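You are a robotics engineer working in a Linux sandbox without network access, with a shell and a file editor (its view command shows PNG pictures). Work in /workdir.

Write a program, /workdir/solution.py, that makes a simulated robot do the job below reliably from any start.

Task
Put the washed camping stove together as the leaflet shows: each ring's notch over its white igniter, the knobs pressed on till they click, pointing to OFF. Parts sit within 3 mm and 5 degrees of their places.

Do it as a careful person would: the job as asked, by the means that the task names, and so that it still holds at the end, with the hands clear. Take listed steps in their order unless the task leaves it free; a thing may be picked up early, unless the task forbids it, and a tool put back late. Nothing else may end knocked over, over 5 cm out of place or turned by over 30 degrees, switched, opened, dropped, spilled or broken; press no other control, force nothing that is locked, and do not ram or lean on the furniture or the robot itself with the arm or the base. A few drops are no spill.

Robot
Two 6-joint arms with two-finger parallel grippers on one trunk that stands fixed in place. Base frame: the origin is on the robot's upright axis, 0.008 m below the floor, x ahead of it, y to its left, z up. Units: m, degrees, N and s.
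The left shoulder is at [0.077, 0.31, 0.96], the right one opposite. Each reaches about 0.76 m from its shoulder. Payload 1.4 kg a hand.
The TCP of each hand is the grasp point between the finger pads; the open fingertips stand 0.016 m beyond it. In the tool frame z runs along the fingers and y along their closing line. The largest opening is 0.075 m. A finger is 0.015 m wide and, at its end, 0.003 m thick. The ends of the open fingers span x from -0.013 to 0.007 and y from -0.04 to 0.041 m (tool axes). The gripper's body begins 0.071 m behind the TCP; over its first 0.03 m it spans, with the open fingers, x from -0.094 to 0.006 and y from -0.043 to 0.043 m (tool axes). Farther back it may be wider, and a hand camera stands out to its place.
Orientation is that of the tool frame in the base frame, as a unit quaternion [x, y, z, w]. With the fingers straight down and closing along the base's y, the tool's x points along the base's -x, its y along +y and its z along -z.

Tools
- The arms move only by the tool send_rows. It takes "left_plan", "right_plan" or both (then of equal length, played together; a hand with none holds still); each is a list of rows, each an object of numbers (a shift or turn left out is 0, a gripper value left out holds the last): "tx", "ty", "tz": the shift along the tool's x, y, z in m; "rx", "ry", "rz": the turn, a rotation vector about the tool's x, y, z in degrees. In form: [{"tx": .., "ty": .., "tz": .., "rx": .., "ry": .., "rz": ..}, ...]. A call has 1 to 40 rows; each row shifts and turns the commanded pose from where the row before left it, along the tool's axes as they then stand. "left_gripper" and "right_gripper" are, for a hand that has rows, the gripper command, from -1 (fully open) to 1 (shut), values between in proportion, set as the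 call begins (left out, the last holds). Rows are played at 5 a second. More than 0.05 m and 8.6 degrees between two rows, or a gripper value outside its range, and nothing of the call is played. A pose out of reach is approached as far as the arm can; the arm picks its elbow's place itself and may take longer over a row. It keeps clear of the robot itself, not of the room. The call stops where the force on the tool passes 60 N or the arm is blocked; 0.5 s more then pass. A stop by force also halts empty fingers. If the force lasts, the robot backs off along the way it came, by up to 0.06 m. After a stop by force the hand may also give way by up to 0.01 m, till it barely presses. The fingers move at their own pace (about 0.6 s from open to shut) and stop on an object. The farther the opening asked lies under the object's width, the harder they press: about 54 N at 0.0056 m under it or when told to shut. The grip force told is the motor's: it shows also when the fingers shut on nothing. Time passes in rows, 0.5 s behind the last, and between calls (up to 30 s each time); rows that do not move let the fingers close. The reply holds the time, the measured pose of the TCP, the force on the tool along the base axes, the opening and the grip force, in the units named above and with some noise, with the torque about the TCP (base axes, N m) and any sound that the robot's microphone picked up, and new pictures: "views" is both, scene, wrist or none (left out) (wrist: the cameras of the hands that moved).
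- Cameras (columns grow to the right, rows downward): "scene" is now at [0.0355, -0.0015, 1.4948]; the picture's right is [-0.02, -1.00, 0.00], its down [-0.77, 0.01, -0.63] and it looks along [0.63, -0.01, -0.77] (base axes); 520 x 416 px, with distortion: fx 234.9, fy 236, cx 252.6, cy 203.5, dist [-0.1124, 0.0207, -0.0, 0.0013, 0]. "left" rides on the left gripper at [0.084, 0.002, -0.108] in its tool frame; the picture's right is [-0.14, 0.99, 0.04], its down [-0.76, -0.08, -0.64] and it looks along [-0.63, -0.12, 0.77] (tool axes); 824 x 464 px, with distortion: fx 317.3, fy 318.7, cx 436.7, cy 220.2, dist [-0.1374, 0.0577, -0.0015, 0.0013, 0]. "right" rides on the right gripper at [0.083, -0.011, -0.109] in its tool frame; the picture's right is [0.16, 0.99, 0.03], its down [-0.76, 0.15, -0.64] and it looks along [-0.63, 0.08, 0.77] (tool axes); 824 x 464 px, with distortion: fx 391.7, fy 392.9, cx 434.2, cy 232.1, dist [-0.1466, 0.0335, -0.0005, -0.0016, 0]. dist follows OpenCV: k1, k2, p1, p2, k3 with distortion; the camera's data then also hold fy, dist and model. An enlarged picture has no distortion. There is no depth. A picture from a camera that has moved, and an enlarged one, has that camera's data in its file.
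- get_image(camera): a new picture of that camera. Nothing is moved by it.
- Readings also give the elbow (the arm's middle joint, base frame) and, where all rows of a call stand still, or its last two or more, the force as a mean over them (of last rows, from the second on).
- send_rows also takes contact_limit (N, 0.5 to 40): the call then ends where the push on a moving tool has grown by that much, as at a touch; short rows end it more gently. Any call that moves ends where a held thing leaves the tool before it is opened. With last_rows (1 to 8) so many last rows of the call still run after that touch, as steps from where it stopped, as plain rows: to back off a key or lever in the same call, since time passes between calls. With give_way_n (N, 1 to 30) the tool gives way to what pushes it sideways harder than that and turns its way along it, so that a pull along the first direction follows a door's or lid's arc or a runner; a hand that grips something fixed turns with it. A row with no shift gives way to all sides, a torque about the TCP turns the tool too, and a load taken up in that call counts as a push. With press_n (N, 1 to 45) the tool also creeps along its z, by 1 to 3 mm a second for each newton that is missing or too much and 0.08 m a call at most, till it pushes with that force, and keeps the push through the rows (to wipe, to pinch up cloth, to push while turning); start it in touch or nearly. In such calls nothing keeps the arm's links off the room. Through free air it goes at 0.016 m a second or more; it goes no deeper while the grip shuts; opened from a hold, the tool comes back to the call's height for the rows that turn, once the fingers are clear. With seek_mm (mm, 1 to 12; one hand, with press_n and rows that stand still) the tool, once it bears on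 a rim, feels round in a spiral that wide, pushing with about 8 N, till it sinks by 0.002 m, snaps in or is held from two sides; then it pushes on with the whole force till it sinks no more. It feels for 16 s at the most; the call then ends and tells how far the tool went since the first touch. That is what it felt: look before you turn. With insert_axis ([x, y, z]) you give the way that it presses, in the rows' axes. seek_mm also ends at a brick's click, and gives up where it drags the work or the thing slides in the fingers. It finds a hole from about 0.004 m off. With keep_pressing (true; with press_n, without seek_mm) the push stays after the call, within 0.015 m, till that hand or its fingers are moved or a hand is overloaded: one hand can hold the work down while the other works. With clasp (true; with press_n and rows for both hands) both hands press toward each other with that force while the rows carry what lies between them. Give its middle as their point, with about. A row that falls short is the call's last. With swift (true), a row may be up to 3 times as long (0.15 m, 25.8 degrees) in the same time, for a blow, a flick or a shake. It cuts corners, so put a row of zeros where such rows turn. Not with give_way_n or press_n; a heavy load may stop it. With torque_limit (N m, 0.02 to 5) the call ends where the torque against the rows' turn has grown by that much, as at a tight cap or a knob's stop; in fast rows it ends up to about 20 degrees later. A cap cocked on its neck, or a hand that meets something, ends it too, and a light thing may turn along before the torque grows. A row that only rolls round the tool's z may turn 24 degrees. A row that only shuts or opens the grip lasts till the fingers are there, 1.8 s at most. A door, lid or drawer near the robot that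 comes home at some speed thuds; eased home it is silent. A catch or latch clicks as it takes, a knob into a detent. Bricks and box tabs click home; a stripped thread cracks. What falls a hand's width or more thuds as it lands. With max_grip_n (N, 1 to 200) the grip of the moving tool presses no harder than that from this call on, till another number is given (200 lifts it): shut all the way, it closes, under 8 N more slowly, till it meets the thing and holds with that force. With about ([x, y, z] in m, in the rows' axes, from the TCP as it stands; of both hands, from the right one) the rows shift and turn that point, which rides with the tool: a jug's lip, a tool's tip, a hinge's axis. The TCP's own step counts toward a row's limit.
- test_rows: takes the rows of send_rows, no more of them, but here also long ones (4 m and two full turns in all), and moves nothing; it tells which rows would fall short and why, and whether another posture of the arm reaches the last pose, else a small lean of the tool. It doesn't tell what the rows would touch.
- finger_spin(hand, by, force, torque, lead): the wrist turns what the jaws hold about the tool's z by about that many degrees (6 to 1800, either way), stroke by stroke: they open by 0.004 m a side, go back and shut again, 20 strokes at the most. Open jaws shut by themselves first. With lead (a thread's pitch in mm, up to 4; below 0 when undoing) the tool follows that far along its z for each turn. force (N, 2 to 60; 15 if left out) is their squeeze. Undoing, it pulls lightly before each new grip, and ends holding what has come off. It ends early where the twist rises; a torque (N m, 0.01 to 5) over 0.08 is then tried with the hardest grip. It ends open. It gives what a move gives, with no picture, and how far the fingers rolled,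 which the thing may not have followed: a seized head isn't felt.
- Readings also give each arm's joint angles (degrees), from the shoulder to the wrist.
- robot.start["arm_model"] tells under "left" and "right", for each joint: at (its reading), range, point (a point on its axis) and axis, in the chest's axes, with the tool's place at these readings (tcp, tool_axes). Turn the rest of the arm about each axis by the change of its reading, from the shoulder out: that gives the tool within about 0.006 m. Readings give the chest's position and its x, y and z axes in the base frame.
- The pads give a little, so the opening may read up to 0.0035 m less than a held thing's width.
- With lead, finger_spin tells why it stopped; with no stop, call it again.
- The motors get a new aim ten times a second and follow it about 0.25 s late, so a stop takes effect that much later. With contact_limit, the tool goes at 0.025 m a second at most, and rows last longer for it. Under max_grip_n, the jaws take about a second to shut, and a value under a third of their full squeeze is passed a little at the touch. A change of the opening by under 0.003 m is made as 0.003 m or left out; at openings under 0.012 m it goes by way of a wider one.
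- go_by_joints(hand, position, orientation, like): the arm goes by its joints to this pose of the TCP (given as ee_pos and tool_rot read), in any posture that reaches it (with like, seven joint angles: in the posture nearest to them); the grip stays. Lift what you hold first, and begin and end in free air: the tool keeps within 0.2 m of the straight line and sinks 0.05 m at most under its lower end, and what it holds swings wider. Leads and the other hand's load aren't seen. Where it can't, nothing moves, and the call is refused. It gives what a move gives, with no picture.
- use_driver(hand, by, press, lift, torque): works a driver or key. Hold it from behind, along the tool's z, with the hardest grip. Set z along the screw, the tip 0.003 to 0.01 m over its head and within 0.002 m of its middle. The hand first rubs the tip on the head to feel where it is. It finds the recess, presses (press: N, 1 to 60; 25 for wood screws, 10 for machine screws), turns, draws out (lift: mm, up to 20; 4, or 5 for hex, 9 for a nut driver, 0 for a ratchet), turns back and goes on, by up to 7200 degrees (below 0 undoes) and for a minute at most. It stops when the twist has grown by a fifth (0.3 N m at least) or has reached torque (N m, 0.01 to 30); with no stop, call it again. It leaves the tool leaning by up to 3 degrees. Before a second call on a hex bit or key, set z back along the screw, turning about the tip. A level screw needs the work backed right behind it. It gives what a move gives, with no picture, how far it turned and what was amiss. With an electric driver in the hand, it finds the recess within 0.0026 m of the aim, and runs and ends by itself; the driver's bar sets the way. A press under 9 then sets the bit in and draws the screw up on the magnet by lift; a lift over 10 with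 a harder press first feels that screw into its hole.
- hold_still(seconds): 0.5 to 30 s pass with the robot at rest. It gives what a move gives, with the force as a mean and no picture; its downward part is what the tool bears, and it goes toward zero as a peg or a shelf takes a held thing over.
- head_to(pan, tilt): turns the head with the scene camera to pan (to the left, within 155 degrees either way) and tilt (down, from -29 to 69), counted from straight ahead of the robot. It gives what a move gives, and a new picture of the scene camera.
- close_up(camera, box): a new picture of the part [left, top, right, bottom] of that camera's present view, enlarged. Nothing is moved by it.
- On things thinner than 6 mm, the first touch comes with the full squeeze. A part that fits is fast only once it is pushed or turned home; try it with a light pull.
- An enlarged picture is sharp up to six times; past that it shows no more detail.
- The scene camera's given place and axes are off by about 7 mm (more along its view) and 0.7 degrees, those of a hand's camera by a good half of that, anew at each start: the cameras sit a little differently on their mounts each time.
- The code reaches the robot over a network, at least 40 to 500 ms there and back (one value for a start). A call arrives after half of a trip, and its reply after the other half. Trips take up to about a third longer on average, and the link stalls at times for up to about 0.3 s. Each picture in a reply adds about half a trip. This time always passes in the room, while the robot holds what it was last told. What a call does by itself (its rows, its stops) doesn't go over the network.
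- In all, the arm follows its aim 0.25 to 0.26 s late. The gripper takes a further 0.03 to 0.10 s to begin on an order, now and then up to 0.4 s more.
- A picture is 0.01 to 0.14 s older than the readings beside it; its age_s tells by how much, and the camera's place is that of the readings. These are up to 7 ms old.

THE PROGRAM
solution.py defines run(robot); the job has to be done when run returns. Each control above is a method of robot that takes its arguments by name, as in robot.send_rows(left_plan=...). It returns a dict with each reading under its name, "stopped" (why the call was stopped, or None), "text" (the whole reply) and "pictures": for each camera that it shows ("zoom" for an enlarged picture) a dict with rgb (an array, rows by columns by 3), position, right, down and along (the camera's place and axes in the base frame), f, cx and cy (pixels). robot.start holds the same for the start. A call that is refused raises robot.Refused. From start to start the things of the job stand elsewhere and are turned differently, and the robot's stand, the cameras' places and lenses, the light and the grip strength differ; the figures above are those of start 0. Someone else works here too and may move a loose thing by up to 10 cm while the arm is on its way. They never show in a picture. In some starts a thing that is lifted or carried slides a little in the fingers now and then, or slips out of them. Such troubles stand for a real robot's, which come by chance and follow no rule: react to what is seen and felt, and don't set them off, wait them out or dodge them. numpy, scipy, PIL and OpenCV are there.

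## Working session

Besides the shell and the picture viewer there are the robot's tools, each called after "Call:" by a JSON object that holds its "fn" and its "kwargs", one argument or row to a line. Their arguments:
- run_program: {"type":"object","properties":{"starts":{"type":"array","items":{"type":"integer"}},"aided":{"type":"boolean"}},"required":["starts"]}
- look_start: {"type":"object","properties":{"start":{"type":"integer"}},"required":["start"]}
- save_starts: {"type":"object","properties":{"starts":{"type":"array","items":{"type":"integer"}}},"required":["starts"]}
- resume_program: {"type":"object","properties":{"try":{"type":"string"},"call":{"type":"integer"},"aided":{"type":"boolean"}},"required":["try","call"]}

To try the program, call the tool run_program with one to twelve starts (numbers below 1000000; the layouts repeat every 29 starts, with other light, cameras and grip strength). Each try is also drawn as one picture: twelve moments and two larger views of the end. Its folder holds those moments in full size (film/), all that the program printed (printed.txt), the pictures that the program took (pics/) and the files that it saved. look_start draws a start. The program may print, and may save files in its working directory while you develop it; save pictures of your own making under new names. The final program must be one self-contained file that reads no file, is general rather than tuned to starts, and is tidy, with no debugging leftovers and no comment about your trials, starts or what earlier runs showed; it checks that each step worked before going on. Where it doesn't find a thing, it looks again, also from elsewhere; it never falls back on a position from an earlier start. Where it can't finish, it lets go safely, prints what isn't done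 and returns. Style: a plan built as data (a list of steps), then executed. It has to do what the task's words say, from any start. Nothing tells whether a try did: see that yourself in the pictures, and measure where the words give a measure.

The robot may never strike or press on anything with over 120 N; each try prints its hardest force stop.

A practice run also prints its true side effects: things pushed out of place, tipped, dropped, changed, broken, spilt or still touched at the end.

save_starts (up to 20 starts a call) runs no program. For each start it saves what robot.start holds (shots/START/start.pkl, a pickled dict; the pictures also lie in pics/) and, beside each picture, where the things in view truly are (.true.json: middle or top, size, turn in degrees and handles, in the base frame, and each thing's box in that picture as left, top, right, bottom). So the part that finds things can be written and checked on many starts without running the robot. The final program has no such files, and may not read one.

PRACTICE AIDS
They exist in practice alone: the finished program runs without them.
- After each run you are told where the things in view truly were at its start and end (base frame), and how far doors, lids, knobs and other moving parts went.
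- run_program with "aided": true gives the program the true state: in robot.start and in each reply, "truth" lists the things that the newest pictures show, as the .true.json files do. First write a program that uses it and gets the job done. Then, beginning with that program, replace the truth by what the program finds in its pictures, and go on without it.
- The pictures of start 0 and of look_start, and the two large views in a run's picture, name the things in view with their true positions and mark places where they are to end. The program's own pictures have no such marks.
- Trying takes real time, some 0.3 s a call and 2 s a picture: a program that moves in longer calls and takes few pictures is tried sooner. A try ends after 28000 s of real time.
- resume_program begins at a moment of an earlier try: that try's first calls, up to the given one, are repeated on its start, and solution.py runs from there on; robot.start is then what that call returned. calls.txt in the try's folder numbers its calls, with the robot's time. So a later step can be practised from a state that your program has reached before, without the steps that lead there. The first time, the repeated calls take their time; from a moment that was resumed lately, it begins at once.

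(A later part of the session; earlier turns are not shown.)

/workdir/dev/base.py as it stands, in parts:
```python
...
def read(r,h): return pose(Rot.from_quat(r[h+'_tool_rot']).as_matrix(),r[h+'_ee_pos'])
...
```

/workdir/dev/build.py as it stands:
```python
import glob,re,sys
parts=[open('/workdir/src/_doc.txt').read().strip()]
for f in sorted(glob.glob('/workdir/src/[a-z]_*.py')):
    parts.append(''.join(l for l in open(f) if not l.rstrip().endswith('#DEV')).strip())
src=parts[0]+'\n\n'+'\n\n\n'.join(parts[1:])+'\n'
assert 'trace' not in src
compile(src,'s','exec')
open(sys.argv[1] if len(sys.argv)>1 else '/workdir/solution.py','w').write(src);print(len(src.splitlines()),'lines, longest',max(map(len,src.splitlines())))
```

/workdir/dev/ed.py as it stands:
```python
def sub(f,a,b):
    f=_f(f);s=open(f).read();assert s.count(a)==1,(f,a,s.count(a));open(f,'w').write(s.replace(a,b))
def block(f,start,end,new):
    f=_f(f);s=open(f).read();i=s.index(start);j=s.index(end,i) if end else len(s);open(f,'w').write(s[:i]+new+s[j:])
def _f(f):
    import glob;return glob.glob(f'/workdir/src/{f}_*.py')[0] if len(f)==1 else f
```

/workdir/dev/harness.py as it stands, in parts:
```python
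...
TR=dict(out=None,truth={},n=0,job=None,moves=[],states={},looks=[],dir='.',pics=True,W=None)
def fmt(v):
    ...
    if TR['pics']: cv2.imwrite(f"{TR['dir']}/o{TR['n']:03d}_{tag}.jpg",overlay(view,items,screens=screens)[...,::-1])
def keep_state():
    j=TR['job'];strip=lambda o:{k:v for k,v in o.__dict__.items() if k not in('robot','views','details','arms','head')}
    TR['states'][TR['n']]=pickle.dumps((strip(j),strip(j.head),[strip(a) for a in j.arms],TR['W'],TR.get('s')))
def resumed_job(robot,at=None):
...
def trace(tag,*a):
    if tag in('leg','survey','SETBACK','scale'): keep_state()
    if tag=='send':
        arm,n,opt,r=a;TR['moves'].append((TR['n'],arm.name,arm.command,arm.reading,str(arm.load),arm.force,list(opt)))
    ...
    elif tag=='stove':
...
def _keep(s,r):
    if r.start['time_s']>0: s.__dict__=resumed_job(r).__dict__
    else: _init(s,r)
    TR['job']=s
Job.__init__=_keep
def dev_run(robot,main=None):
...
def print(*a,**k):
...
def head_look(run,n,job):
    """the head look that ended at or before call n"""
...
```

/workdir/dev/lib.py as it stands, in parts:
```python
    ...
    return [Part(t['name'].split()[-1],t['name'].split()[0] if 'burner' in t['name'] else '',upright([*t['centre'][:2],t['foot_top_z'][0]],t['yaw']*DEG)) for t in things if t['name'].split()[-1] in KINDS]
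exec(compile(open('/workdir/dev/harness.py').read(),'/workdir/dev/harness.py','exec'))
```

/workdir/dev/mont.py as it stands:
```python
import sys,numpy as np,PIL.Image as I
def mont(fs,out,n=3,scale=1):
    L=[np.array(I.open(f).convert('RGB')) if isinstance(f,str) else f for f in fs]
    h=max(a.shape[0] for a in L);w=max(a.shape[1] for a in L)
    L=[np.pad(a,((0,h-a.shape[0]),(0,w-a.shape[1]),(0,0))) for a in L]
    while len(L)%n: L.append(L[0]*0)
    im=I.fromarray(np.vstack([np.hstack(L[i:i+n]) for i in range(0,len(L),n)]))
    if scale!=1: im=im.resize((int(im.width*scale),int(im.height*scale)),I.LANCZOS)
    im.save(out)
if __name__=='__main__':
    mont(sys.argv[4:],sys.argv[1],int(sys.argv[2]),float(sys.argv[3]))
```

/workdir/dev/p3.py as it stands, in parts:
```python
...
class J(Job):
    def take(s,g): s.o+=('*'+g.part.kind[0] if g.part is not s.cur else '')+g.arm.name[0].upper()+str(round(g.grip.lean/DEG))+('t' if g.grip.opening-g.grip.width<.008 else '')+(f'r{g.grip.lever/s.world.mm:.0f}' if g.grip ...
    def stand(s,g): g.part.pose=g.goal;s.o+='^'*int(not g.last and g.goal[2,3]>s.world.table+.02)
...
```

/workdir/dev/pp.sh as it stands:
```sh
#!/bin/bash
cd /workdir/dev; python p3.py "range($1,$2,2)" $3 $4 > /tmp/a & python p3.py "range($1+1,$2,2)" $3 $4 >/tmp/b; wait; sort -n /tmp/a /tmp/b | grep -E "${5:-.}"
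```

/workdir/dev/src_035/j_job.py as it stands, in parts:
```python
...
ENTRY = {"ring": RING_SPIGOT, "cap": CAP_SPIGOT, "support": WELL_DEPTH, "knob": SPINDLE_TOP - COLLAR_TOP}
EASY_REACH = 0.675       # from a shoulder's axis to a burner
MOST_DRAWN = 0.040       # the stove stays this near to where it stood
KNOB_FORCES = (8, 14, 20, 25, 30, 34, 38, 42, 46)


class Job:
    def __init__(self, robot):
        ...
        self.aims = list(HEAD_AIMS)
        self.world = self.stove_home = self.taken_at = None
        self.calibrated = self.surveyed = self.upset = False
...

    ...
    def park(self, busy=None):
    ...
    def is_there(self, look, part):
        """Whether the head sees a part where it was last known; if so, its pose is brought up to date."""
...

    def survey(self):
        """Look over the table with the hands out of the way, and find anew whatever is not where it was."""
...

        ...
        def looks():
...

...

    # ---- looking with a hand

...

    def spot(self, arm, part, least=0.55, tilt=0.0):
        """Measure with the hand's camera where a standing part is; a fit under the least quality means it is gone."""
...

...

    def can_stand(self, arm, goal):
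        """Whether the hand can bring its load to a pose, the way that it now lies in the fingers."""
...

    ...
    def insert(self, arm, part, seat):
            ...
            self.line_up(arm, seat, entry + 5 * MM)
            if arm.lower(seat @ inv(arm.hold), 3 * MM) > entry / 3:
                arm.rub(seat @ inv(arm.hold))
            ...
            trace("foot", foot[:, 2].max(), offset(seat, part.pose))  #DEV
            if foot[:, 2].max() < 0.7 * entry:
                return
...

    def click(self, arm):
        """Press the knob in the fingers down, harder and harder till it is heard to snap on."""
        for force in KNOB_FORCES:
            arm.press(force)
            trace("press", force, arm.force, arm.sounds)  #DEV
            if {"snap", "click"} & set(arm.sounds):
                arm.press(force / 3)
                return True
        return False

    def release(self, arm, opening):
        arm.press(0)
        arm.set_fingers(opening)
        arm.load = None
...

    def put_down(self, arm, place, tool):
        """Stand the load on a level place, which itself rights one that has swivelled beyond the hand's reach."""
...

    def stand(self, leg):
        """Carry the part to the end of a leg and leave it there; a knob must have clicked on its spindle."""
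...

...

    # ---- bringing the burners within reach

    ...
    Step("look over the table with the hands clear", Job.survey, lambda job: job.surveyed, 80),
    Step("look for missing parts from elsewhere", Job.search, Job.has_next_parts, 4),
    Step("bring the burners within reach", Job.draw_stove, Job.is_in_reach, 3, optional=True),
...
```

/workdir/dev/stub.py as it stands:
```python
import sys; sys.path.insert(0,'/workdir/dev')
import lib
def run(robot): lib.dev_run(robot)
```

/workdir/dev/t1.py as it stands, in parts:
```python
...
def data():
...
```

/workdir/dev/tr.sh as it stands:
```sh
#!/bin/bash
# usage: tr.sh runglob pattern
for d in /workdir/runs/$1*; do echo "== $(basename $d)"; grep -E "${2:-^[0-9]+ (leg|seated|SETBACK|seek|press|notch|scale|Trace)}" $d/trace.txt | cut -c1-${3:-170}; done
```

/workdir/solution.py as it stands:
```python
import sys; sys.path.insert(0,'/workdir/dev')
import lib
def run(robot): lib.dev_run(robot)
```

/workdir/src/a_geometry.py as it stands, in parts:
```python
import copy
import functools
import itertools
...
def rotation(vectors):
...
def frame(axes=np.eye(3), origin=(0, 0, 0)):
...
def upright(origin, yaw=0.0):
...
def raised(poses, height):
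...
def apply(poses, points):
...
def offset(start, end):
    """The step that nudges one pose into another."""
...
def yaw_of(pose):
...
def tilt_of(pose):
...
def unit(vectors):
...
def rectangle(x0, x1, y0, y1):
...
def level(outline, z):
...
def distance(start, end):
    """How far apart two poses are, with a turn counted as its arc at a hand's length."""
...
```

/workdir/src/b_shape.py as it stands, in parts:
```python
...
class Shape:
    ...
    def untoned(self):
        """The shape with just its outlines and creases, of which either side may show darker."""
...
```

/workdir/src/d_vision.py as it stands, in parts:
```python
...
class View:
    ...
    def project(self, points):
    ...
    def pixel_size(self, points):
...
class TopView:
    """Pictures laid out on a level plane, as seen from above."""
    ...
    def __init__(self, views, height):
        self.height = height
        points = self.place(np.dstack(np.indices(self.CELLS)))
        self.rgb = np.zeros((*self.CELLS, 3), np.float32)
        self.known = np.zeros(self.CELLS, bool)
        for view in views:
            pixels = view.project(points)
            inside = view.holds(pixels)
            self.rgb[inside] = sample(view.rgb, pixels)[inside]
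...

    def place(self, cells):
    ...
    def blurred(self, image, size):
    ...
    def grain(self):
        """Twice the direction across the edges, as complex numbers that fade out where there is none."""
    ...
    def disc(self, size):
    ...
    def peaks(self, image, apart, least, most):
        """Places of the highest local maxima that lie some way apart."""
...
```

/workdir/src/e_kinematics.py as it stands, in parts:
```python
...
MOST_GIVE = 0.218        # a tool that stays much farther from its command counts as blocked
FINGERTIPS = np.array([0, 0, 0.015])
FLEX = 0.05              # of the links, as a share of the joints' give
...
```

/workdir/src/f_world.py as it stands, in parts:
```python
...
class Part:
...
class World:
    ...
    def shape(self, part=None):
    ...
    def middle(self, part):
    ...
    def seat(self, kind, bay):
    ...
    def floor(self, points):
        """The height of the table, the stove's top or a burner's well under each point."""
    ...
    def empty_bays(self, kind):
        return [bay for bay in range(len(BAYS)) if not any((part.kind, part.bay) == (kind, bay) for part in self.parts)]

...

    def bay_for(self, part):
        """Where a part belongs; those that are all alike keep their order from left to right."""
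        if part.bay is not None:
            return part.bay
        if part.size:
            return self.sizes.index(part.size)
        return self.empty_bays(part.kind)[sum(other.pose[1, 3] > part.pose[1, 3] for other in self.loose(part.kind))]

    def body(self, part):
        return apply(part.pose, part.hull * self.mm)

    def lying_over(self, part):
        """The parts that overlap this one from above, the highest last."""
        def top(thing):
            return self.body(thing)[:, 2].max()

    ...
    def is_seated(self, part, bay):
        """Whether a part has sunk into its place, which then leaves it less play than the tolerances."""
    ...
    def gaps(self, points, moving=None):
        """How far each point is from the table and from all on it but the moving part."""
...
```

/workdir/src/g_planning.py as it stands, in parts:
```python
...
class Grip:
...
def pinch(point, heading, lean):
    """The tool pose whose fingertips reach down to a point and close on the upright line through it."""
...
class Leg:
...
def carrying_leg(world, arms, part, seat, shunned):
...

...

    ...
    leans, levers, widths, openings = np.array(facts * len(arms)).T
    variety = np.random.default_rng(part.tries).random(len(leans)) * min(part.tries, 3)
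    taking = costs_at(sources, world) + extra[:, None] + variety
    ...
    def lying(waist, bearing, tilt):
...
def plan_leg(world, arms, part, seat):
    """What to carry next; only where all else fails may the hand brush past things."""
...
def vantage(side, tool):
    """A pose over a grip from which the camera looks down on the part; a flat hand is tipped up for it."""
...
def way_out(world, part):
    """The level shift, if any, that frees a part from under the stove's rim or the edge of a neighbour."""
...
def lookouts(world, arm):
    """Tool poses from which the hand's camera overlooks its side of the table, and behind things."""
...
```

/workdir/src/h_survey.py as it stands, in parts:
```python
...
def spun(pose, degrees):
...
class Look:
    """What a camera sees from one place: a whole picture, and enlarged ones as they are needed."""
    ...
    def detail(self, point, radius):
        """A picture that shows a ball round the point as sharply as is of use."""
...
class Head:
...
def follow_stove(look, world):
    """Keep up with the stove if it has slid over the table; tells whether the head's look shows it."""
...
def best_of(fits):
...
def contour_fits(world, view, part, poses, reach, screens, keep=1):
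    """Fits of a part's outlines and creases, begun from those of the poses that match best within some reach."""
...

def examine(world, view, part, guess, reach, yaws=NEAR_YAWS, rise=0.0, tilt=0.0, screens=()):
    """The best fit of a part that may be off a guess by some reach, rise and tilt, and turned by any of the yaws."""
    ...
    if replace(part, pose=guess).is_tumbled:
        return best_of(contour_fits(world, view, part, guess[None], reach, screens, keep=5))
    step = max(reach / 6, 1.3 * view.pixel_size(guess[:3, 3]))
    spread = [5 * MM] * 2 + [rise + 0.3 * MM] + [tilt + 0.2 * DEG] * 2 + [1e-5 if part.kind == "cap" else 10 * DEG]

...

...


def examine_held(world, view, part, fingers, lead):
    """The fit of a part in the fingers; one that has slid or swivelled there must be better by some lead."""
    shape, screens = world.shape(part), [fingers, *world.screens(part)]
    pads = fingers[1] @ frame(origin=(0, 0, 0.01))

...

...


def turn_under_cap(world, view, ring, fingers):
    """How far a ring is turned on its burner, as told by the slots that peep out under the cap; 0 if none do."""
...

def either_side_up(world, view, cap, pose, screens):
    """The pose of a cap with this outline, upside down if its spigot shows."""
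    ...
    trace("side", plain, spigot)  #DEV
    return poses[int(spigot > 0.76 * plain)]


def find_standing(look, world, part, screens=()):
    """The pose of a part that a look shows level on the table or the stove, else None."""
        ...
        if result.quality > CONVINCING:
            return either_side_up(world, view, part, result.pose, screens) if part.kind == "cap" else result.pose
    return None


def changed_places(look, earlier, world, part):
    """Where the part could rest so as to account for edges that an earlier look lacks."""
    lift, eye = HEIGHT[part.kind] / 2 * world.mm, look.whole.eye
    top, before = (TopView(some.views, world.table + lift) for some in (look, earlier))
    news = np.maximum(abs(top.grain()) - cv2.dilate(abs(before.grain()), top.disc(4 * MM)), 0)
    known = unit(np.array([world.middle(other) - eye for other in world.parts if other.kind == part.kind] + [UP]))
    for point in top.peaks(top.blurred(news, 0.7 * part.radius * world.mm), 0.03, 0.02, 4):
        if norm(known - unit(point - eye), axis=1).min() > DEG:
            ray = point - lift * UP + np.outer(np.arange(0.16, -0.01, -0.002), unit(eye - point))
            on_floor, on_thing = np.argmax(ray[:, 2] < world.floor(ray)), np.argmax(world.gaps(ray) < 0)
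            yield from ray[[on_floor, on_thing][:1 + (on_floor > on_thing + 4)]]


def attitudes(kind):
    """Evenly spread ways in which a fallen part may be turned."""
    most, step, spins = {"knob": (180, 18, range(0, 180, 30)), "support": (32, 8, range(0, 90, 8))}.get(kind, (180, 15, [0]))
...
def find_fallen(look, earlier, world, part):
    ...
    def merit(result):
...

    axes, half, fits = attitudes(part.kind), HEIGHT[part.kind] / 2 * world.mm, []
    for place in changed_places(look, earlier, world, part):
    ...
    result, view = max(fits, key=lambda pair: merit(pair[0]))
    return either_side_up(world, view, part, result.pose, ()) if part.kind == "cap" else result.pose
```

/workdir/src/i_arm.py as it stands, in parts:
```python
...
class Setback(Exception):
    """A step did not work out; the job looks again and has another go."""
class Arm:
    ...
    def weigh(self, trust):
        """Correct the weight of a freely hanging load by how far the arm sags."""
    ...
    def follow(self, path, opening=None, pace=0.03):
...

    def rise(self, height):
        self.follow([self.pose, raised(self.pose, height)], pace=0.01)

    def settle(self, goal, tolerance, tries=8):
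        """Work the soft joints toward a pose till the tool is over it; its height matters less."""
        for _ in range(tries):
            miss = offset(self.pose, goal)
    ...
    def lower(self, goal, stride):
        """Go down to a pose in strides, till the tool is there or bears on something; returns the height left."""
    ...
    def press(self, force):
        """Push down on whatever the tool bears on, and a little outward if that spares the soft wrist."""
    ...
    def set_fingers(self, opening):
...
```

```bash
cd /workdir/dev && cat > e.py <<'EOF'
from ed import *
sub('a','import copy\n','import contextlib\nimport copy\n')
block('f','    def bay_for(self, part):','    def body(self, part):','''    def bay_for(self, part):
        """Where a part belongs; those that are all alike keep their order, or a seat that they are already over."""
        def travel(bays):
            ways = [norm((self.seat(part.kind, bay) - other.pose)[:2, 3]) for bay, other in zip(bays, loose)]
            return sum(way ** 2 - (way < 0.02) for way in ways)

        if part.size or part.bay is not None:
            return self.sizes.index(part.size) if part.size else part.bay
        loose = self.loose(part.kind)
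        return min(itertools.permutations(self.empty_bays(part.kind)), key=travel)[loose.index(part)]

    def fitted(self, kind, bay):
        return next((part for part in self.parts if (part.kind, part.bay) == (kind, bay)), None)

''')
sub('f','''if not any((part.kind, part.bay) == (kind, bay) for part in self.parts)]''','''if not self.fitted(kind, bay)]''')
sub('i','''    def rise(self, height):
        self.follow([self.pose, raised(self.pose, height)], pace=0.01)
''','''    def rise(self, height):
        """Pull up lightly; tells whether the hand came along, which it doesn't while it holds what is fast."""
        start = self.pose
        self.follow([start, raised(start, height)], pace=0.01)
        return (self.pose - start)[2, 3] > height / 4
''')
sub('j','''EASY_REACH = ''','''CAUGHT = {"ring": 4, "cap": 3.6, "support": 1.7, "knob": 3.4}    # a part that stops higher over its seat is on a rim
EASY_REACH = ''')
sub('j','self.world = self.stove_home = self.taken_at = None','self.world = self.stove_home = self.taken_at = self.tidy_look = None')
block('j','    def survey(self):','    # ---- looking with a hand','''    def lose(self, part):
        if part not in self.missing:
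            self.world.parts.remove(part)
            self.missing.append(part)
            part.bay = None

    def recover(self, find, kinds=OUTLINES):
        """Take back into the world those missing parts for which `find` gives a pose, the plainest kinds first."""
        for part in [part for kind in kinds for part in self.missing if part.kind == kind]:
            if (pose := find(part)) is not None:
                part.pose = pose
                self.missing.remove(part)
                self.world.parts.append(part)

    def survey(self):
        """Look over the table with the hands out of the way, and find anew whatever is not where it was."""
        world = self.world
        self.park()
        look = self.head.look(self.aims[0], world.table)
        if not follow_stove(look, world):
            self.aims.append(self.aims.pop(0))
            raise Setback("the stove is not in sight")
        for kinds in (("support", "cap", "knob"), ("ring",)):    # a cap may turn out to hide a ring
            for part in [part for kind in kinds for part in world.parts if part.kind == kind]:
                is_hidden = part.kind == "ring" and any(other.kind == "cap" for other in world.lying_over(part))
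                if not is_hidden and not self.is_there(look, part):
                    self.lose(part)
            self.recover(functools.partial(find_standing, look, world), kinds)
        if self.tidy_look:
            self.recover(functools.partial(find_fallen, look, self.tidy_look, world))
        if not self.tidy_look or not self.missing and not any(part.is_tumbled for part in world.parts):
            self.tidy_look = look
        if world.extent is None:
            corners = apply(world.stove, level(rectangle(-240, 240, -120, 120), 0) * world.mm)
            world.extent = np.vstack([corners, *map(world.body, world.parts)])
        self.surveyed = True
        trace("survey", self)  #DEV

    def has_next_part(self):
        """Whether a loose part is known of the kind that is to be fitted next."""
        return next((bool(self.world.loose(kind)) for kind in KINDS if self.world.empty_bays(kind)), True)

    def search(self):
        """Look for missing parts from elsewhere: with the head turned, then with each hand."""
        def finders():
            for aim in self.aims[1:]:
                look = self.head.look(aim, self.world.table)
                yield functools.partial(find_standing, look, self.world)
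                yield functools.partial(find_fallen, look, self.tidy_look, self.world)
            for arm in self.arms:
                self.park(arm)
                for pose in lookouts(self.world, arm):
                    self.travel(arm, pose, WIDEST)
                    yield functools.partial(find_standing, self.look(arm), self.world, screens=[arm.fingers()])

        for find in finders():
            self.recover(find)
            if self.has_next_part():
                self.surveyed = True
                return
        raise Setback("not in sight: " + ", ".join(map(str, self.missing)))

''')
block('j','    def spot(self, arm, part','    def can_stand(self','''    def close_view(self, arm, part, border=0.0):
        look, reach = self.look(arm), 1.5 * part.radius * self.world.mm + border
        return look.whole if part.is_tumbled else look.detail(self.world.middle(part), reach)

    def spot(self, arm, part, least=0.55, tilt=0.0):
        """Measure with the hand's camera where a part rests; a fit under the least quality means it is gone."""
        view, fingers = self.close_view(arm, part, 10 * MM), [arm.fingers()]
        result = examine(self.world, view, part, part.pose, 10 * MM, rise=4 * MM, tilt=tilt + DEG / 2, screens=fingers)
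        trace("spot", self, arm, part, result, [view])  #DEV
        if result.quality < least:
            raise Setback(f"the {part} is not where it was")
        return result

    def check_hold(self, arm, lead=0.25):
        """Make sure that the part is still in the fingers, and measure how it lies there."""
        part = arm.load
        if arm.width < 2.5 * MM:
            raise Setback(f"the {part} has slipped out of the fingers")
        part.pose = arm.pose @ arm.hold
        view = self.close_view(arm, part)
        part.pose = arm.pose @ arm.hold
        result = examine_held(self.world, view, part, arm.fingers(), lead)
        trace("hold", self, arm, part, result, [view])  #DEV
        if result.quality > 0.45:
            part.pose, arm.hold = result.pose, inv(arm.pose) @ result.pose

    def check_ring(self, arm, bay):
        """A ring that has been turned by what was set over it counts as loose again."""
        ring = self.world.fitted("ring", bay)
        turn = turn_under_cap(self.world, self.close_view(arm, ring, 10 * MM), ring, arm.fingers())
        trace("turn", str(ring), turn / DEG)  #DEV
        if abs(turn) > 4.3 * DEG and ring.tries < 6:
            ring.pose, ring.bay = spun(self.world.seat("ring", bay), turn / DEG), None

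    # ---- carrying

    def close_on(self, arm, width, thing):
        arm.set_fingers(0)
        trace("width", arm.width, width)  #DEV
        if not -4 * MM < arm.width - width < 1.5 * MM:
            raise Setback(f"the fingers have not closed squarely on the {thing}")

    def grasp(self, leg):
        part, arm, grip = leg.part, leg.arm, leg.grip
        reach = inv(part.pose) @ leg.source @ grip.pose
        self.park(arm)
        self.travel(arm, vantage(arm.side, part.pose @ reach), grip.opening)
        part.pose = self.spot(arm, part).pose
        self.travel(arm, raised(part.pose @ reach, 24 * MM))
        closer = self.spot(arm, part, least=0.2)
        if closer.share > 0.8:
            part.pose = closer.pose
        arm.settle(raised(part.pose @ reach, 18 * MM), 1.5 * MM)
        if arm.lower(part.pose @ reach, 10 * MM) > 3 * MM:
            raise Setback(f"the fingers don't get down to the {part}")
        arm.settle(part.pose @ reach, 1.5 * MM)
        part.bay = None
        self.close_on(arm, grip.width, part)
        hold = inv(arm.pose) @ part.pose @ reach @ inv(grip.pose)
        hold[1, 3] = 0
        arm.load, arm.hold, arm.weight, arm.sounds = part, hold, WEIGHT[part.kind], []
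        self.taken_at = arm.pose @ hold, arm.pose

    def lift(self, arm):
        """Raise what has just been grasped; tells whether it came up."""
        freed = way_out(self.world, arm.load) @ arm.pose
        for height in (HOVER / 5, HOVER, HOVER):
            arm.follow([raised(freed, height)], pace=0.01)
            arm.weigh(height / HOVER)
        self.check_hold(arm)
        trace("rose", (arm.pose - freed)[2, 3])  #DEV
        return (arm.pose - freed)[2, 3] > HOVER / 4

''')
sub('j','''3 * MM) > entry / 3:''','''3 * MM) > CAUGHT[part.kind] * MM:''')
sub('j','''.max() < 0.7 * entry:''','''.max() < (CAUGHT[part.kind] + 1.8) * MM:''')
block('j','    def click(self, arm):','    def release(self','''    def click(self, arm):
        """Press the knob in the fingers down, harder and harder till it is heard to snap on, or withstands a pull."""
        with contextlib.suppress(Setback):    # the very push that does it may be cut short
            for force in KNOB_FORCES:
                arm.press(force)
                trace("press", force, arm.force, arm.sounds)  #DEV
                if CLICKS & set(arm.sounds):
                    break
            arm.press(force / 3)
        if not CLICKS & set(arm.sounds) and arm.rise(HOVER):
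            raise Setback("the knob does not click")

''')
sub('j','''KNOB_FORCES = (8, 14, 20, 25, 30, 34, 38, 42, 46)
''','''KNOB_FORCES = (8, 14, 20, 25, 30, 34, 38, 42, 46)
CLICKS = {"snap", "click"}
''')
block('j','    def stand(self, leg):','    # ---- bringing the burners','''    def carry(self, leg):
        """Take a part to the end of a leg and leave it there; a knob must have clicked on its spindle."""
        part, arm, goal = leg.part, leg.arm, leg.goal
        is_pressed = leg.last and part.kind == "knob"
        self.grasp(leg)
        if not self.lift(arm):
            if not is_pressed or distance(part.pose, goal) > 0.02:
                raise Setback(f"the {part} does not come up")
        elif leg.last:
            self.insert(arm, part, goal)
        else:
            self.put_down(arm, goal, goal @ leg.grip.pose)
        if is_pressed:
            self.click(arm)
        self.release(arm, leg.grip.opening)
        part.pose = goal

    def fit_part(self, part):
        world, bay = self.world, self.world.bay_for(part)
        part.tries += 1
        for _ in range(8):
            leg = plan_leg(world, self.arms, part, world.seat(part.kind, bay))
            if leg is None:
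                break
            trace("leg", str(leg.part), bay, leg)  #DEV
            may_topple = leg.part.is_tumbled
            self.carry(leg)
            if may_topple:
                return self.lose(leg.part)
            self.travel(leg.arm, vantage(leg.arm.side, leg.goal @ leg.grip.pose))
            leg.part.pose = self.spot(leg.arm, leg.part, tilt=3 * DEG).pose
            if leg.last:  #DEV
                trace("seated", str(part), offset(leg.goal, part.pose), world.is_seated(part, bay))  #DEV
            if leg.last and world.is_seated(part, bay):
                part.bay = bay
                return self.check_ring(leg.arm, bay) if part.kind in ("cap", "support") else None
            part.tries += leg.last
        raise Setback(f"the {part} can't be brought to its place")

    def fit_next(self, kind):
        self.fit_part(min(self.world.loose(kind), key=lambda part: (part.tries, part.pose[0, 3])))

    def let_go(self):
        """Put whatever is still in a hand back where it was taken, failing that straight down; lift the hands clear."""
        taken_at, self.taken_at = self.taken_at, None
        for arm in self.arms:
            if arm.load:
                self.lose(arm.load)
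            if arm.load and arm.rise(HOVER) and arm.width > 3 * MM:
                if taken_at:
                    self.put_down(arm, *taken_at)
                else:
                    arm.lower(raised(arm.pose, self.world.table - arm.pose[2, 3]), 12 * MM)
            if distance(arm.reading, arm.rest) > 0.05:
                self.release(arm, min(arm.width + 8 * MM, WIDEST))
        self.upset = self.surveyed = False

''')
sub('g','min(part.tries, 3)','np.clip(part.tries - 1, 0, 3)')
EOF
python e.py && python build.py /tmp/s.py && awk 'length>126{print FILENAME": "length": "$0}' /tmp/s.py; grep -h "rose\|press" ../runs/035_start3/trace.txt | tail -12
```

```text
2079 lines, longest 132
/tmp/s.py: 127:     grips = [Grip(inv(lying((0, 0, 0), 0, tilt)) @ pinch(-depth * UP, heading, lean), lean, 0, width, width + play * MM, extra)
/tmp/s.py: 132:         pushes = [share * force * (slant * outward - UP) for share in np.arange(1, 0, -0.02) for slant in (0, 0.05, 0.1, 0.15, 0.2)]
1015 press 14 [-0.9  1.  13.8] []
1016 press 20 [-0.5  0.  19.1] []
1017 press 25 [ 0.2  1.2 25.6] []
1018 press 30 [ 1.4  1.  27.9] []
1019 press 34 [-0.5  1.5 33.9] []
1020 press 38 [-2.5  1.6 35.5] ['snap']
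1129 press 8 [ 1.1 -0.9  7.2] []
1130 press 14 [-2.5  1.5 12.3] []
1131 press 20 [-0.8  0.9 17.7] []
1132 press 25 [ 0.9  0.1 24.2] []
1133 press 30 [ 2.1 -1.1 28.3] []
1134 press 34 [ 2.3 -0.4 32.9] []
```

```bash
cd /workdir/dev && cat > e.py <<'EOF'
from ed import *
sub('j','Job.has_next_parts, 4)','Job.has_next_part, 5)')
sub('g','''    grips = [Grip(inv(lying((0, 0, 0), 0, tilt)) @ pinch(-depth * UP, heading, lean), lean, 0, width, width + play * MM, extra)
''','''    grips = [Grip(inv(lying(0, 0, tilt)) @ pinch(-depth * UP, heading, lean), lean, 0, width, width + play * MM, extra)
''')
sub('i','''        pushes = [share * force * (slant * outward - UP) for share in np.arange(1, 0, -0.02) for slant in (0, 0.05, 0.1, 0.15, 0.2)]
''','''        pushes = (share * force * (slant * outward - UP) for share in np.arange(1, 0, -0.02) for slant in np.arange(5) / 20)
''')
EOF
python e.py; cat > t10.py <<'EOF'
from t1 import *
import lib
R=[]
def tr(tag,*a):
    if tag=='side': R.append(a)
lib.trace=tr
for w,look,d,T,W in data():
    if 'cap' in d['t']['name']:
        p=Part('cap','large');w.parts=[q for q in w.parts if str(q)!='large cap']
        for v in [d['head']]+[x for h in d['hand'] for x in h if isinstance(x,View)]:
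            r=examine(w,v,p,upright([*d['c'][:2],w.table]),.01,rise=.004);R.clear();either_side_up(w,v,p,r.pose,[]);print('flip',d['t']['tilt'],fmt(r),round((r.pose[2,3]-w.table)*1e3,1),np.round(R[0],2),round(R[0][1]/R[0][0],2),round(v.pixel_size(d['c'])*1e3,2))
O=[]
for l in looks('035',lambda l:l['kind']=='cap' and l['tag']=='spot'):
    R.clear();either_side_up(l['world'],l['view'],l['part'],l['pose'],[l['fingers']]);O.append((R[0][1]/R[0][0],*R[0],l['n']))
O=np.array(sorted(O));print(len(O),np.percentile(O[:,0],[5,50,90]));print(O[-8:])
EOF
python t10.py
```

```text
flip 180 [sh 0.84 q 0.77 n 40] -5.7 [1.08 1.02] 0.94 0.62
flip 180 [sh 0.69 q 0.56 n 35] -3.0 [0.82 0.79] 0.96 0.24
flip 180 [sh 0.68 q 0.50 n 40] -3.5 [0.71 0.7 ] 0.99 0.23
91 [0.48 0.56 0.76]
[[  0.78   1.27   0.99 648.  ]
 [  0.8    1.21   0.96 645.  ]
 [  0.82   1.1    0.89 613.  ]
 [  0.82   1.15   0.94 687.  ]
 [  0.84   0.91   0.76 690.  ]
 [  0.87   1.13   0.98 684.  ]
 [  0.9    0.96   0.87 651.  ]
 [  0.93   0.05   0.05 394.  ]]
```

```bash
cd /workdir/dev && python - <<'EOF'
from ed import *
f='/workdir/dev/p3.py'
sub(f,"    def take(s,g): s.o+=","    def travel(s,*a): pass\n    def check_ring(s,*a): pass\n    def spot(s,a,p,**k): return Fit(p.pose)\n    def carry(s,g): s.take(g);s.stand(g);g.part.bay=None\n    def take(s,g): s.o+=")
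EOF
time ./pp.sh 0 29 0 0
```

```text
0 0 0.96 s1L45r59~L45 legs 18 11
1 1 1.00 s1L55r37 legs 15 7
2 2 1.08 legs 15 7
3 3 1.06 draw39 r0L27^L27 c2*sR34L50 s2R60 legs 17 10
5 5 1.08 s2R50r37 k1L20^L10 legs 16 9
6 6 1.04 s1L60 legs 17 9
7 7 1.07 legs 15 7
8 8 1.00 r0R15^L20 legs 14 6
9 9 1.08 r0R20^L20 legs 16 9
10 10 0.97 s2R55r59~L40 legs 16 9
11 11 1.08 r0R10^L40 legs 14 4
12 12 1.08 k0L27^L10 legs 17 12
13 13 1.05 r1L27^L40 legs 16 9
14 14 0.97 legs 14 5
15 15 1.02 r2L20^R34 legs 15 7
16 16 1.06 legs 14 7
17 17 0.94 s2R55r59~R45 legs 15 6
18 18 1.01 legs 14 4
19 19 1.00 legs 14 4
20 20 1.04 legs 15 7
21 21 1.05 draw38 r1R20^L50 r2L34^R40 r0R27^L45 s1L55r37 legs 17 13
22 22 0.93 legs 17 10
23 23 0.94 legs 14 6
24 24 1.04 legs 16 11
25 25 1.03 legs 15 7
26 26 1.00 legs 17 11
27 27 1.05 r0R10^L34 legs 14 3
28 28 1.01 legs 14 5
real	1m53.020s
user	3m30.650s
sys	0m2.455s
```

```bash
cd /workdir/dev && cat > t10.py <<'EOF'
from t1 import *
import lib
R=[]
def tr(tag,*a):
    if tag=='side': R.append(a)
lib.trace=tr
O=[];F=[]
for pat in ('035','026','025'):
  last=0
  for l in looks(pat,lambda l:l['kind']=='cap' and l['tag']=='spot'):
    R.clear();either_side_up(l['world'],l['view'],l['part'],l['pose'],[l['fingers']])
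    e=unit(l['view'].eye-l['pose'][:3,3])
    x=(R[0][1]/(R[0][0]+1e-6),*R[0],np.arcsin(e[2])/DEG,(l['tool'][2,3]-l['pose'][2,3])*1e3,(l['pose'][2,3]-l['world'].table)*1e3,l['n'],int(l['run'][9:]))
    (F if l['run']=='035_start3' and 560<l['n']<700 else O).append(x)
O=np.array(sorted(O));print(len(O),np.percentile(O[:,0],[5,50,90]));print(O[-10:]);print(np.array(F))
EOF
python t10.py
```

```text
216 [0.48 0.55 0.58]
[[  0.6    1.15   0.68  43.3   53.47   0.49 319.    17.  ]
 [  0.6    0.99   0.59  40.13  48.54   1.39 340.    16.  ]
 [  0.61   1.15   0.7   29.18  42.6    1.   317.     9.  ]
 [  0.61   1.02   0.63  33.51  46.43   0.72 296.    12.  ]
 [  0.62   1.03   0.63  15.72  46.82   1.21 324.    21.  ]
 [  0.64   0.97   0.62  29.52  44.19   1.   374.    21.  ]
 [  0.68   0.75   0.51  13.89  37.2   71.76 453.     0.  ]
 [  0.76   1.25   0.95  33.76  86.29  79.33 727.     3.  ]
 [  0.77   1.16   0.89  22.63  48.06   0.03 364.     3.  ]
 [  0.93   0.05   0.05  33.43  51.1    2.91 394.    18.  ]]
[[  0.73   1.19   0.86  38.84  73.92  -4.22 566.     3.  ]
 [  0.75   1.     0.75  27.38  45.39  -3.75 569.     3.  ]
 [  0.76   1.24   0.94  29.15  59.32  79.61 607.     3.  ]
 [  0.74   1.24   0.92  29.52  60.81  79.59 610.     3.  ]
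 [  0.82   1.1    0.89  27.22  44.99  79.57 613.     3.  ]
 [  0.8    1.21   0.96  28.55  58.94  79.69 645.     3.  ]
 [  0.78   1.27   0.99  30.49  69.85  79.85 648.     3.  ]
 [  0.9    0.96   0.87  22.89  45.66  79.63 651.     3.  ]
 [  0.87   1.13   0.98  31.89  71.5   79.91 684.     3.  ]
 [  0.82   1.15   0.94  34.3   86.84  79.98 687.     3.  ]
 [  0.84   0.91   0.76  19.23  47.63  79.68 690.     3.  ]]
```

```bash
cd /workdir/dev && cat > e.py <<'EOF'
from ed import *
sub('h','spigot > 0.76 * plain','spigot > 0.7 * plain')
sub('h','''    shape, screens = world.shape(part), [fingers, *world.screens(part)]
    pads =''','''    shape = world.shape(part).untoned() if part.is_tumbled else world.shape(part)
    screens = [fingers, *world.screens(part)]
    pads =''')
sub('h','''        return best_of(contour_fits(world, view, part, guess[None], reach, screens, keep=5))
''','''        best = best_of(contour_fits(world, view, part, guess[None], reach, screens, keep=5))
        return replace(best, pose=either_side_up(world, view, part, best.pose, screens))
''')
block('h','def either_side_up(','def find_standing','')
sub('h','''def examine(world, view, part, guess''','''def either_side_up(world, view, part, pose, screens):
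    """A cap has much the same outline either side up: it lies upside down if its spigot shows."""
    if part.kind != "cap":
        return pose
    poses = sorted([pose, pose @ frame(rotation((0, np.pi, 0)), 2 * WAIST["cap"] * world.mm * UP)], key=tilt_of)
    plain, spigot = (fit([view], world.shape(part).untoned(), guess, [2 * MM, 2 * MM, 0.3 * MM, 0.01, 0.01, 1e-5],
                         FINE[1:], screens).quality for guess in poses)
    trace("side", plain, spigot)  #DEV
    return poses[int(spigot > 0.7 * plain)]


def examine(world, view, part, guess''')
sub('h','''            return either_side_up(world, view, part, result.pose, screens) if part.kind == "cap" else result.pose
''','''            return either_side_up(world, view, part, result.pose, [*screens, *world.screens(part)])
''')
sub('h','''    return either_side_up(world, view, part, result.pose, ()) if part.kind == "cap" else result.pose
''','''    return either_side_up(world, view, part, result.pose, world.screens(part))
''')
block('j','    def grasp(self, leg):','    def lift(self','''    def grasp(self, leg):
        world, part, arm, grip = self.world, leg.part, leg.arm, leg.grip
        planned, middle = part.pose, world.middle(part)
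        tilt = 3 * DEG * (tilt_of(planned) > 2 * DEG)

        def aim():
            """The planned tool pose, shifted and turned along with the part as it was last seen."""
            along = upright(world.middle(part), yaw_of(part.pose @ inv(planned))) @ frame(origin=-middle)
            return along @ leg.source @ grip.pose

        self.park(arm)
        self.travel(arm, vantage(arm.side, aim()), grip.opening)
        part.pose = self.spot(arm, part, tilt=tilt).pose
        if tilt_of(part.pose @ inv(planned)) > 20 * DEG:
            raise Setback(f"the {part} lies otherwise than it seemed from afar")
        self.travel(arm, raised(aim(), 24 * MM))
        closer = self.spot(arm, part, least=0.2, tilt=tilt)
        if closer.share > 0.8 and tilt_of(closer.pose @ inv(planned)) < 20 * DEG:
            part.pose = closer.pose
        arm.settle(raised(aim(), 18 * MM), 1.5 * MM)
        if arm.lower(aim(), 10 * MM) > 3 * MM:
            raise Setback(f"the fingers don't get down to the {part}")
        arm.settle(aim(), 1.5 * MM)
        part.bay = None
        self.close_on(arm, grip.width, part)
        hold = inv(arm.pose) @ aim() @ inv(grip.pose)
        hold[1, 3] = 0
        arm.load, arm.hold, arm.weight, arm.sounds = part, hold, WEIGHT[part.kind], []
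        self.taken_at = arm.pose @ hold, arm.pose

''')
f='/workdir/dev/harness.py'
sub(f,'''def keep_state():
    j=TR['job'];strip=lambda o:{k:v for k,v in o.__dict__.items() if k not in('robot','views','details','arms','head')}
''','''def bare(k):
    o=Look.__new__(Look);o.whole,*o.tiles=[copy.copy(v) for v in k.views]
    for v in o.views: v.cache={}
    return o
def keep_state(tag=''):
    j=TR['job'];strip=lambda o:{k:(v if k!='tidy_look' else bare(v) if v and tag=='SETBACK' else None) for k,v in o.__dict__.items() if k not in('robot','views','details','arms','head')}
''')
sub(f,"'scale'): keep_state()","'scale'): keep_state(tag)")
sub(f,'''    if r.start['time_s']>0: s.__dict__=resumed_job(r).__dict__
''','''    if r.start['time_s']>0:
        s.__dict__=resumed_job(r).__dict__;s.upset=any(a.load for a in s.arms)
        if not hasattr(s,'tidy_look'): d,n=open('/workdir/dev/resume.txt').read().split();s.tidy_look=head_look(d,int(n),s)
''')
EOF
python e.py; grep -n "SETBACK" ../runs/035_start20/trace.txt ../runs/035_start3/trace.txt | head -5 | cut -c1-200; sed -n 66,72p ../runs/035_start20/calls.txt | cut -c1-150; echo "035_start20 69" > resume.txt; cp stub.py ../solution.py
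```

```text
../runs/035_start20/trace.txt:88:69 SETBACK the right arm stopped in row 21 (right hand): the held thing left the tool; the commanded pose is now the measured one
../runs/035_start20/trace.txt:242:210 SETBACK not in sight: medium ring
../runs/035_start20/trace.txt:397:358 SETBACK not in sight: medium ring
../runs/035_start20/trace.txt:551:503 SETBACK not in sight: medium ring
../runs/035_start20/trace.txt:708:654 SETBACK not in sight: medium ring
66 122.6 s send_rows
67 122.7 s get_image
68 123.0 s close_up
69 127.8 s send_rows
70 129.6 s send_rows
71 130.6 s send_rows
72 131.6 s send_rows
```

Call:
{"fn": "resume_program", "kwargs": {
  "try": "035_start20",
  "call": 69,
  "aided": true
}}

```text
start 20: the program ran to its end; ended at 468 s after 251 calls; force stops 0; side effects: none; picture: runs/036_start20/film.png
truly, at the start (base frame, m): medium burner ring middle [0.349, -0.444, 0.762], turned -10.0 degrees; medium burner cap middle [0.274, -0.281, 0.755], turned 24.0 degrees; pan support middle [0.503, 0.373, 0.772], turned -167.0 degrees; small burner ring middle [0.354, -0.381, 0.762], turned 16.0 degrees; small burner cap middle [0.38, 0.207, 0.755], turned -146.0 degrees; pan support middle [0.75, 0.405, 0.772], turned 170.0 degrees; large burner ring middle [0.498, -0.471, 0.762], turned 175.0 degrees; large burner cap middle [0.349, -0.084, 0.755], turned -116.0 degrees; pan support middle [0.626, -0.399, 0.772], turned -77.0 degrees; stove knob middle [0.626, 0.324, 0.762], turned -44.0 degrees; stove knob middle [0.383, 0.129, 0.762], turned -37.0 degrees; stove knob middle [0.522, -0.312, 0.762], turned 15.0 degrees; camping stove middle [0.561, -0.012, 0.788], turned -101.0 degrees
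truly, at the end (base frame, m): medium burner ring middle [0.295, -0.244, 0.768], turned 63.0 degrees; medium burner cap middle [0.274, -0.281, 0.755], turned 24.0 degrees; pan support middle [0.503, 0.373, 0.772], turned -167.0 degrees; small burner ring middle [0.585, -0.016, 0.818], turned -101.0 degrees; small burner cap middle [0.38, 0.207, 0.755], turned -146.0 degrees; pan support middle [0.75, 0.405, 0.772], turned 170.0 degrees; large burner ring middle [0.553, -0.175, 0.818], turned -101.0 degrees; large burner cap middle [0.349, -0.084, 0.755], turned -116.0 degrees; pan support middle [0.626, -0.399, 0.772], turned -77.0 degrees; stove knob middle [0.626, 0.324, 0.762], turned -44.0 degrees; stove knob middle [0.383, 0.129, 0.762], turned -37.0 degrees; stove knob middle [0.522, -0.312, 0.762], turned 15.0 degrees
Not done: seat the rings with their notches over the igniters; put the caps on the rings; set the pan supports into the wells; press the knobs on, pointing to OFF
cpu 180
```

```bash
cd /workdir && dev/tr.sh 036 "^[0-9]+ (leg|seated|SETBACK|fallen|missing \[.+\]|  : medium ring|Trace)" 150 | awk '!s[substr($0,index($0," "))]++' | head -30
```

```text
== 036_start20
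15 fallen medium ring [ 0.3  -0.23  0.76] 0.80/88/164 0.81/90/163 0.79/92/164 0.53/64/16 0.60/76/168
16 fallen medium ring [0.78 0.87 0.76] 0.76/64/90 0.57/30/90 0.49/41/92 0.29/31/85 0.33/32/80
17 fallen medium ring [ 0.75 -0.84  0.76] 0.51/39/90 0.44/52/45 0.36/19/90 0.33/30/90 0.22/26/89
17   : medium ring [0.74 0.85 0.78] None truth-est [ -459.  -1081.8    -5.2] yaw 105.1 tilt 164/89.8
17 leg small ring 1 right lean 10 w 39.5 open 52 head -105 from [ 0.36 -0.38] to [ 0.41 -0.37] last False
45 leg small ring 1 right lean 34 w 39.5 open 52 head 135 from [ 0.41 -0.37] to [ 0.59 -0.01] last True
84 seated small ring (0.7 0.8 0.4 -0.0 0.0 -0.0) True
94   : medium ring [0.74 0.85 0.78] None truth-est [-167.3 -852.3   44.1] yaw -58.8 tilt 0/90.0
94 leg large ring 2 right lean 20 w 56.2 open 68 head 120 from [ 0.51 -0.47] to [ 0.56 -0.17] last True
130 seated large ring (-0.0 -0.1 0.2 -0.0 -0.1 0.1) True
139   : medium ring [0.74 0.85 0.78] None truth-est [-166.9 -851.9   43.6] yaw -58.8 tilt 0/90.0
139 SETBACK the medium ring can't be brought to its place
147   : medium ring [0.74 0.84 0.79] None truth-est [-162.1 -846.6   43.2] yaw -58.8 tilt 0/90.1
155   : medium ring [0.74 0.84 0.79] None truth-est [-162.  -846.4   43.1] yaw -58.8 tilt 0/89.8
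163   : medium ring [0.74 0.84 0.79] None truth-est [-161.9 -846.3   43. ] yaw -58.8 tilt 0/89.8
171   : medium ring [0.74 0.84 0.79] None truth-est [-161.4 -845.7   42.5] yaw -58.9 tilt 0/89.9
179   : medium ring [0.74 0.84 0.79] None truth-est [-161.3 -845.6   42.5] yaw -58.9 tilt 0/89.9
187   : medium ring [0.74 0.84 0.79] None truth-est [-161.2 -845.5   42.4] yaw -58.9 tilt 0/89.9
195   : medium ring [0.74 0.84 0.79] None truth-est [-161.1 -845.4   42.3] yaw -58.8 tilt 0/89.9
203   : medium ring [0.74 0.84 0.79] None truth-est [-161.  -845.3   42.2] yaw -58.7 tilt 0/89.8
211   : medium ring [0.74 0.84 0.79] None truth-est [-160.5 -844.7   41.8] yaw -58.9 tilt 0/89.8
219   : medium ring [0.74 0.84 0.79] None truth-est [-160.5 -844.7   41.7] yaw -58.8 tilt 0/89.9
227   : medium ring [0.74 0.84 0.79] None truth-est [-160.5 -844.7   41.7] yaw -58.7 tilt 0/89.9
235   : medium ring [0.73 0.84 0.79] None truth-est [-159.3 -843.3   40.9] yaw -57.6 tilt 0/89.9
243   : medium ring [0.73 0.84 0.79] None truth-est [-158.7 -842.7   40. ] yaw -58.0 tilt 0/89.9
251   : medium ring [0.73 0.84 0.79] None truth-est [-157.8 -841.7   39.3] yaw -58.3 tilt 0/89.9
```

```bash
cd /workdir/dev && cat > e.py <<'EOF'
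from ed import *
block('h','def changed_places(','def attitudes(','''def changed_places(look, earlier, world, part):
    """For each patch of edges that an earlier look lacks, the plainest first, where the part could rest to cause it."""
    lift, eye = HEIGHT[part.kind] / 2 * world.mm, look.whole.eye
    top, before = (TopView(some.views, world.table + lift) for some in (look, earlier))
    news = np.maximum(abs(top.grain()) - cv2.dilate(abs(before.grain()), top.disc(4 * MM)), 0)
    news *= norm((abs(top.points) - SHOULDER)[..., :2], axis=2) < FARTHEST
    known = unit(np.array([world.middle(other) - eye for other in world.parts if other.kind == part.kind] + [UP]))
    for point in top.peaks(top.blurred(news, 0.7 * part.radius * world.mm), 0.03, 0.02, 5):
        if norm(known - unit(point - eye), axis=1).min() > DEG:
            ray = point - lift * UP + np.outer(np.arange(0.16, -0.01, -0.002), unit(eye - point))
            on_floor, on_thing = np.argmax(ray[:, 2] < world.floor(ray)), np.argmax(world.gaps(ray) < 0)
            yield ray[[on_floor, on_thing][:1 + (on_floor > on_thing + 4)]]


''')
block('h','    axes, half, fits = attitudes',None,'''    def fits_at(place):
        view = look.detail(place + half * UP, 1.9 * part.radius * world.mm)
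        poses = frame(axes, place + half * (UP - axes[:, :, 2]))
        sunk = place[2] - apply(poses, part.hull * world.mm)[..., 2].min(1)
        poses = frame(origin=np.outer(sunk, (view.eye - place) / (view.eye - place)[2])) @ poses
        results = contour_fits(world, view, part, poses, (7 + part.radius / 3) * MM, screens)
        trace("fallen", str(part), place, *[f"{r.quality:.2f}/{r.count}/{tilt_of(r.pose) / DEG:.0f}" for r in sorted(results, key=merit)[::-1][:5]])  #DEV
        return [(result, view) for result in results if result.quality > CONVINCING and result.count > 30]

    axes, half, screens = attitudes(part.kind), HEIGHT[part.kind] / 2 * world.mm, world.screens(part)
    for places in changed_places(look, earlier, world, part):
        if fits := [pair for place in places for pair in fits_at(place)]:
            result, view = max(fits, key=lambda pair: merit(pair[0]))
            return either_side_up(world, view, part, result.pose, screens)
    return None
''')
sub('d','''        points = self.place(np.dstack(np.indices(self.CELLS)))
''','''        self.points = self.place(np.dstack(np.indices(self.CELLS)))
''')
sub('d','''            pixels = view.project(points)
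            inside''','''            pixels = view.project(self.points)
            inside''')
sub('e','''FINGERTIPS = ''','''FARTHEST = 0.78          # that the fingertips get from a shoulder's axis
FINGERTIPS = ''')
sub('j','''if not is_hidden and not self.is_there(look, part):''','''if part.is_tumbled or not (is_hidden or self.is_there(look, part)):''')
sub('j','''key=lambda part: (part.tries, part.pose[0, 3])))''','''key=lambda part: (part.tries - 4 * part.is_tumbled, part.pose[0, 3])))''')
EOF
python e.py
```

```text
(no output)
```

Call:
{"fn": "resume_program", "kwargs": {
  "try": "035_start20",
  "call": 69,
  "aided": true
}}

```text
start 20: the program ran to its end; ended at 533 s after 322 calls; force stops 0; side effects: cs ring medium is still touched; picture: runs/037_start20/film.png
truly, at the start (base frame, m): medium burner ring middle [0.349, -0.444, 0.762], turned -10.0 degrees; medium burner cap middle [0.274, -0.281, 0.755], turned 24.0 degrees; pan support middle [0.503, 0.373, 0.772], turned -167.0 degrees; small burner ring middle [0.354, -0.381, 0.762], turned 16.0 degrees; small burner cap middle [0.38, 0.207, 0.755], turned -146.0 degrees; pan support middle [0.75, 0.405, 0.772], turned 170.0 degrees; large burner ring middle [0.498, -0.471, 0.762], turned 175.0 degrees; large burner cap middle [0.349, -0.084, 0.755], turned -116.0 degrees; pan support middle [0.626, -0.399, 0.772], turned -77.0 degrees; stove knob middle [0.626, 0.324, 0.762], turned -44.0 degrees; stove knob middle [0.383, 0.129, 0.762], turned -37.0 degrees; stove knob middle [0.522, -0.312, 0.762], turned 15.0 degrees; camping stove middle [0.561, -0.012, 0.788], turned -101.0 degrees
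truly, at the end (base frame, m): medium burner ring middle [0.258, -0.172, 0.835], turned -156.0 degrees; medium burner cap middle [0.274, -0.281, 0.755], turned 24.0 degrees; pan support middle [0.503, 0.373, 0.772], turned -167.0 degrees; small burner ring middle [0.354, -0.381, 0.762], turned 16.0 degrees; small burner cap middle [0.38, 0.207, 0.755], turned -146.0 degrees; pan support middle [0.75, 0.405, 0.772], turned 170.0 degrees; large burner ring middle [0.498, -0.471, 0.762], turned 175.0 degrees; large burner cap middle [0.349, -0.084, 0.755], turned -116.0 degrees; pan support middle [0.626, -0.399, 0.772], turned -77.0 degrees; stove knob middle [0.626, 0.324, 0.762], turned -44.0 degrees; stove knob middle [0.383, 0.129, 0.762], turned -37.0 degrees; stove knob middle [0.522, -0.312, 0.762], turned 15.0 degrees; camping stove middle [0.561, -0.012, 0.788], turned -101.0 degrees
Not done: seat the rings with their notches over the igniters; put the caps on the rings; set the pan supports into the wells; press the knobs on, pointing to OFF
cpu 2
```

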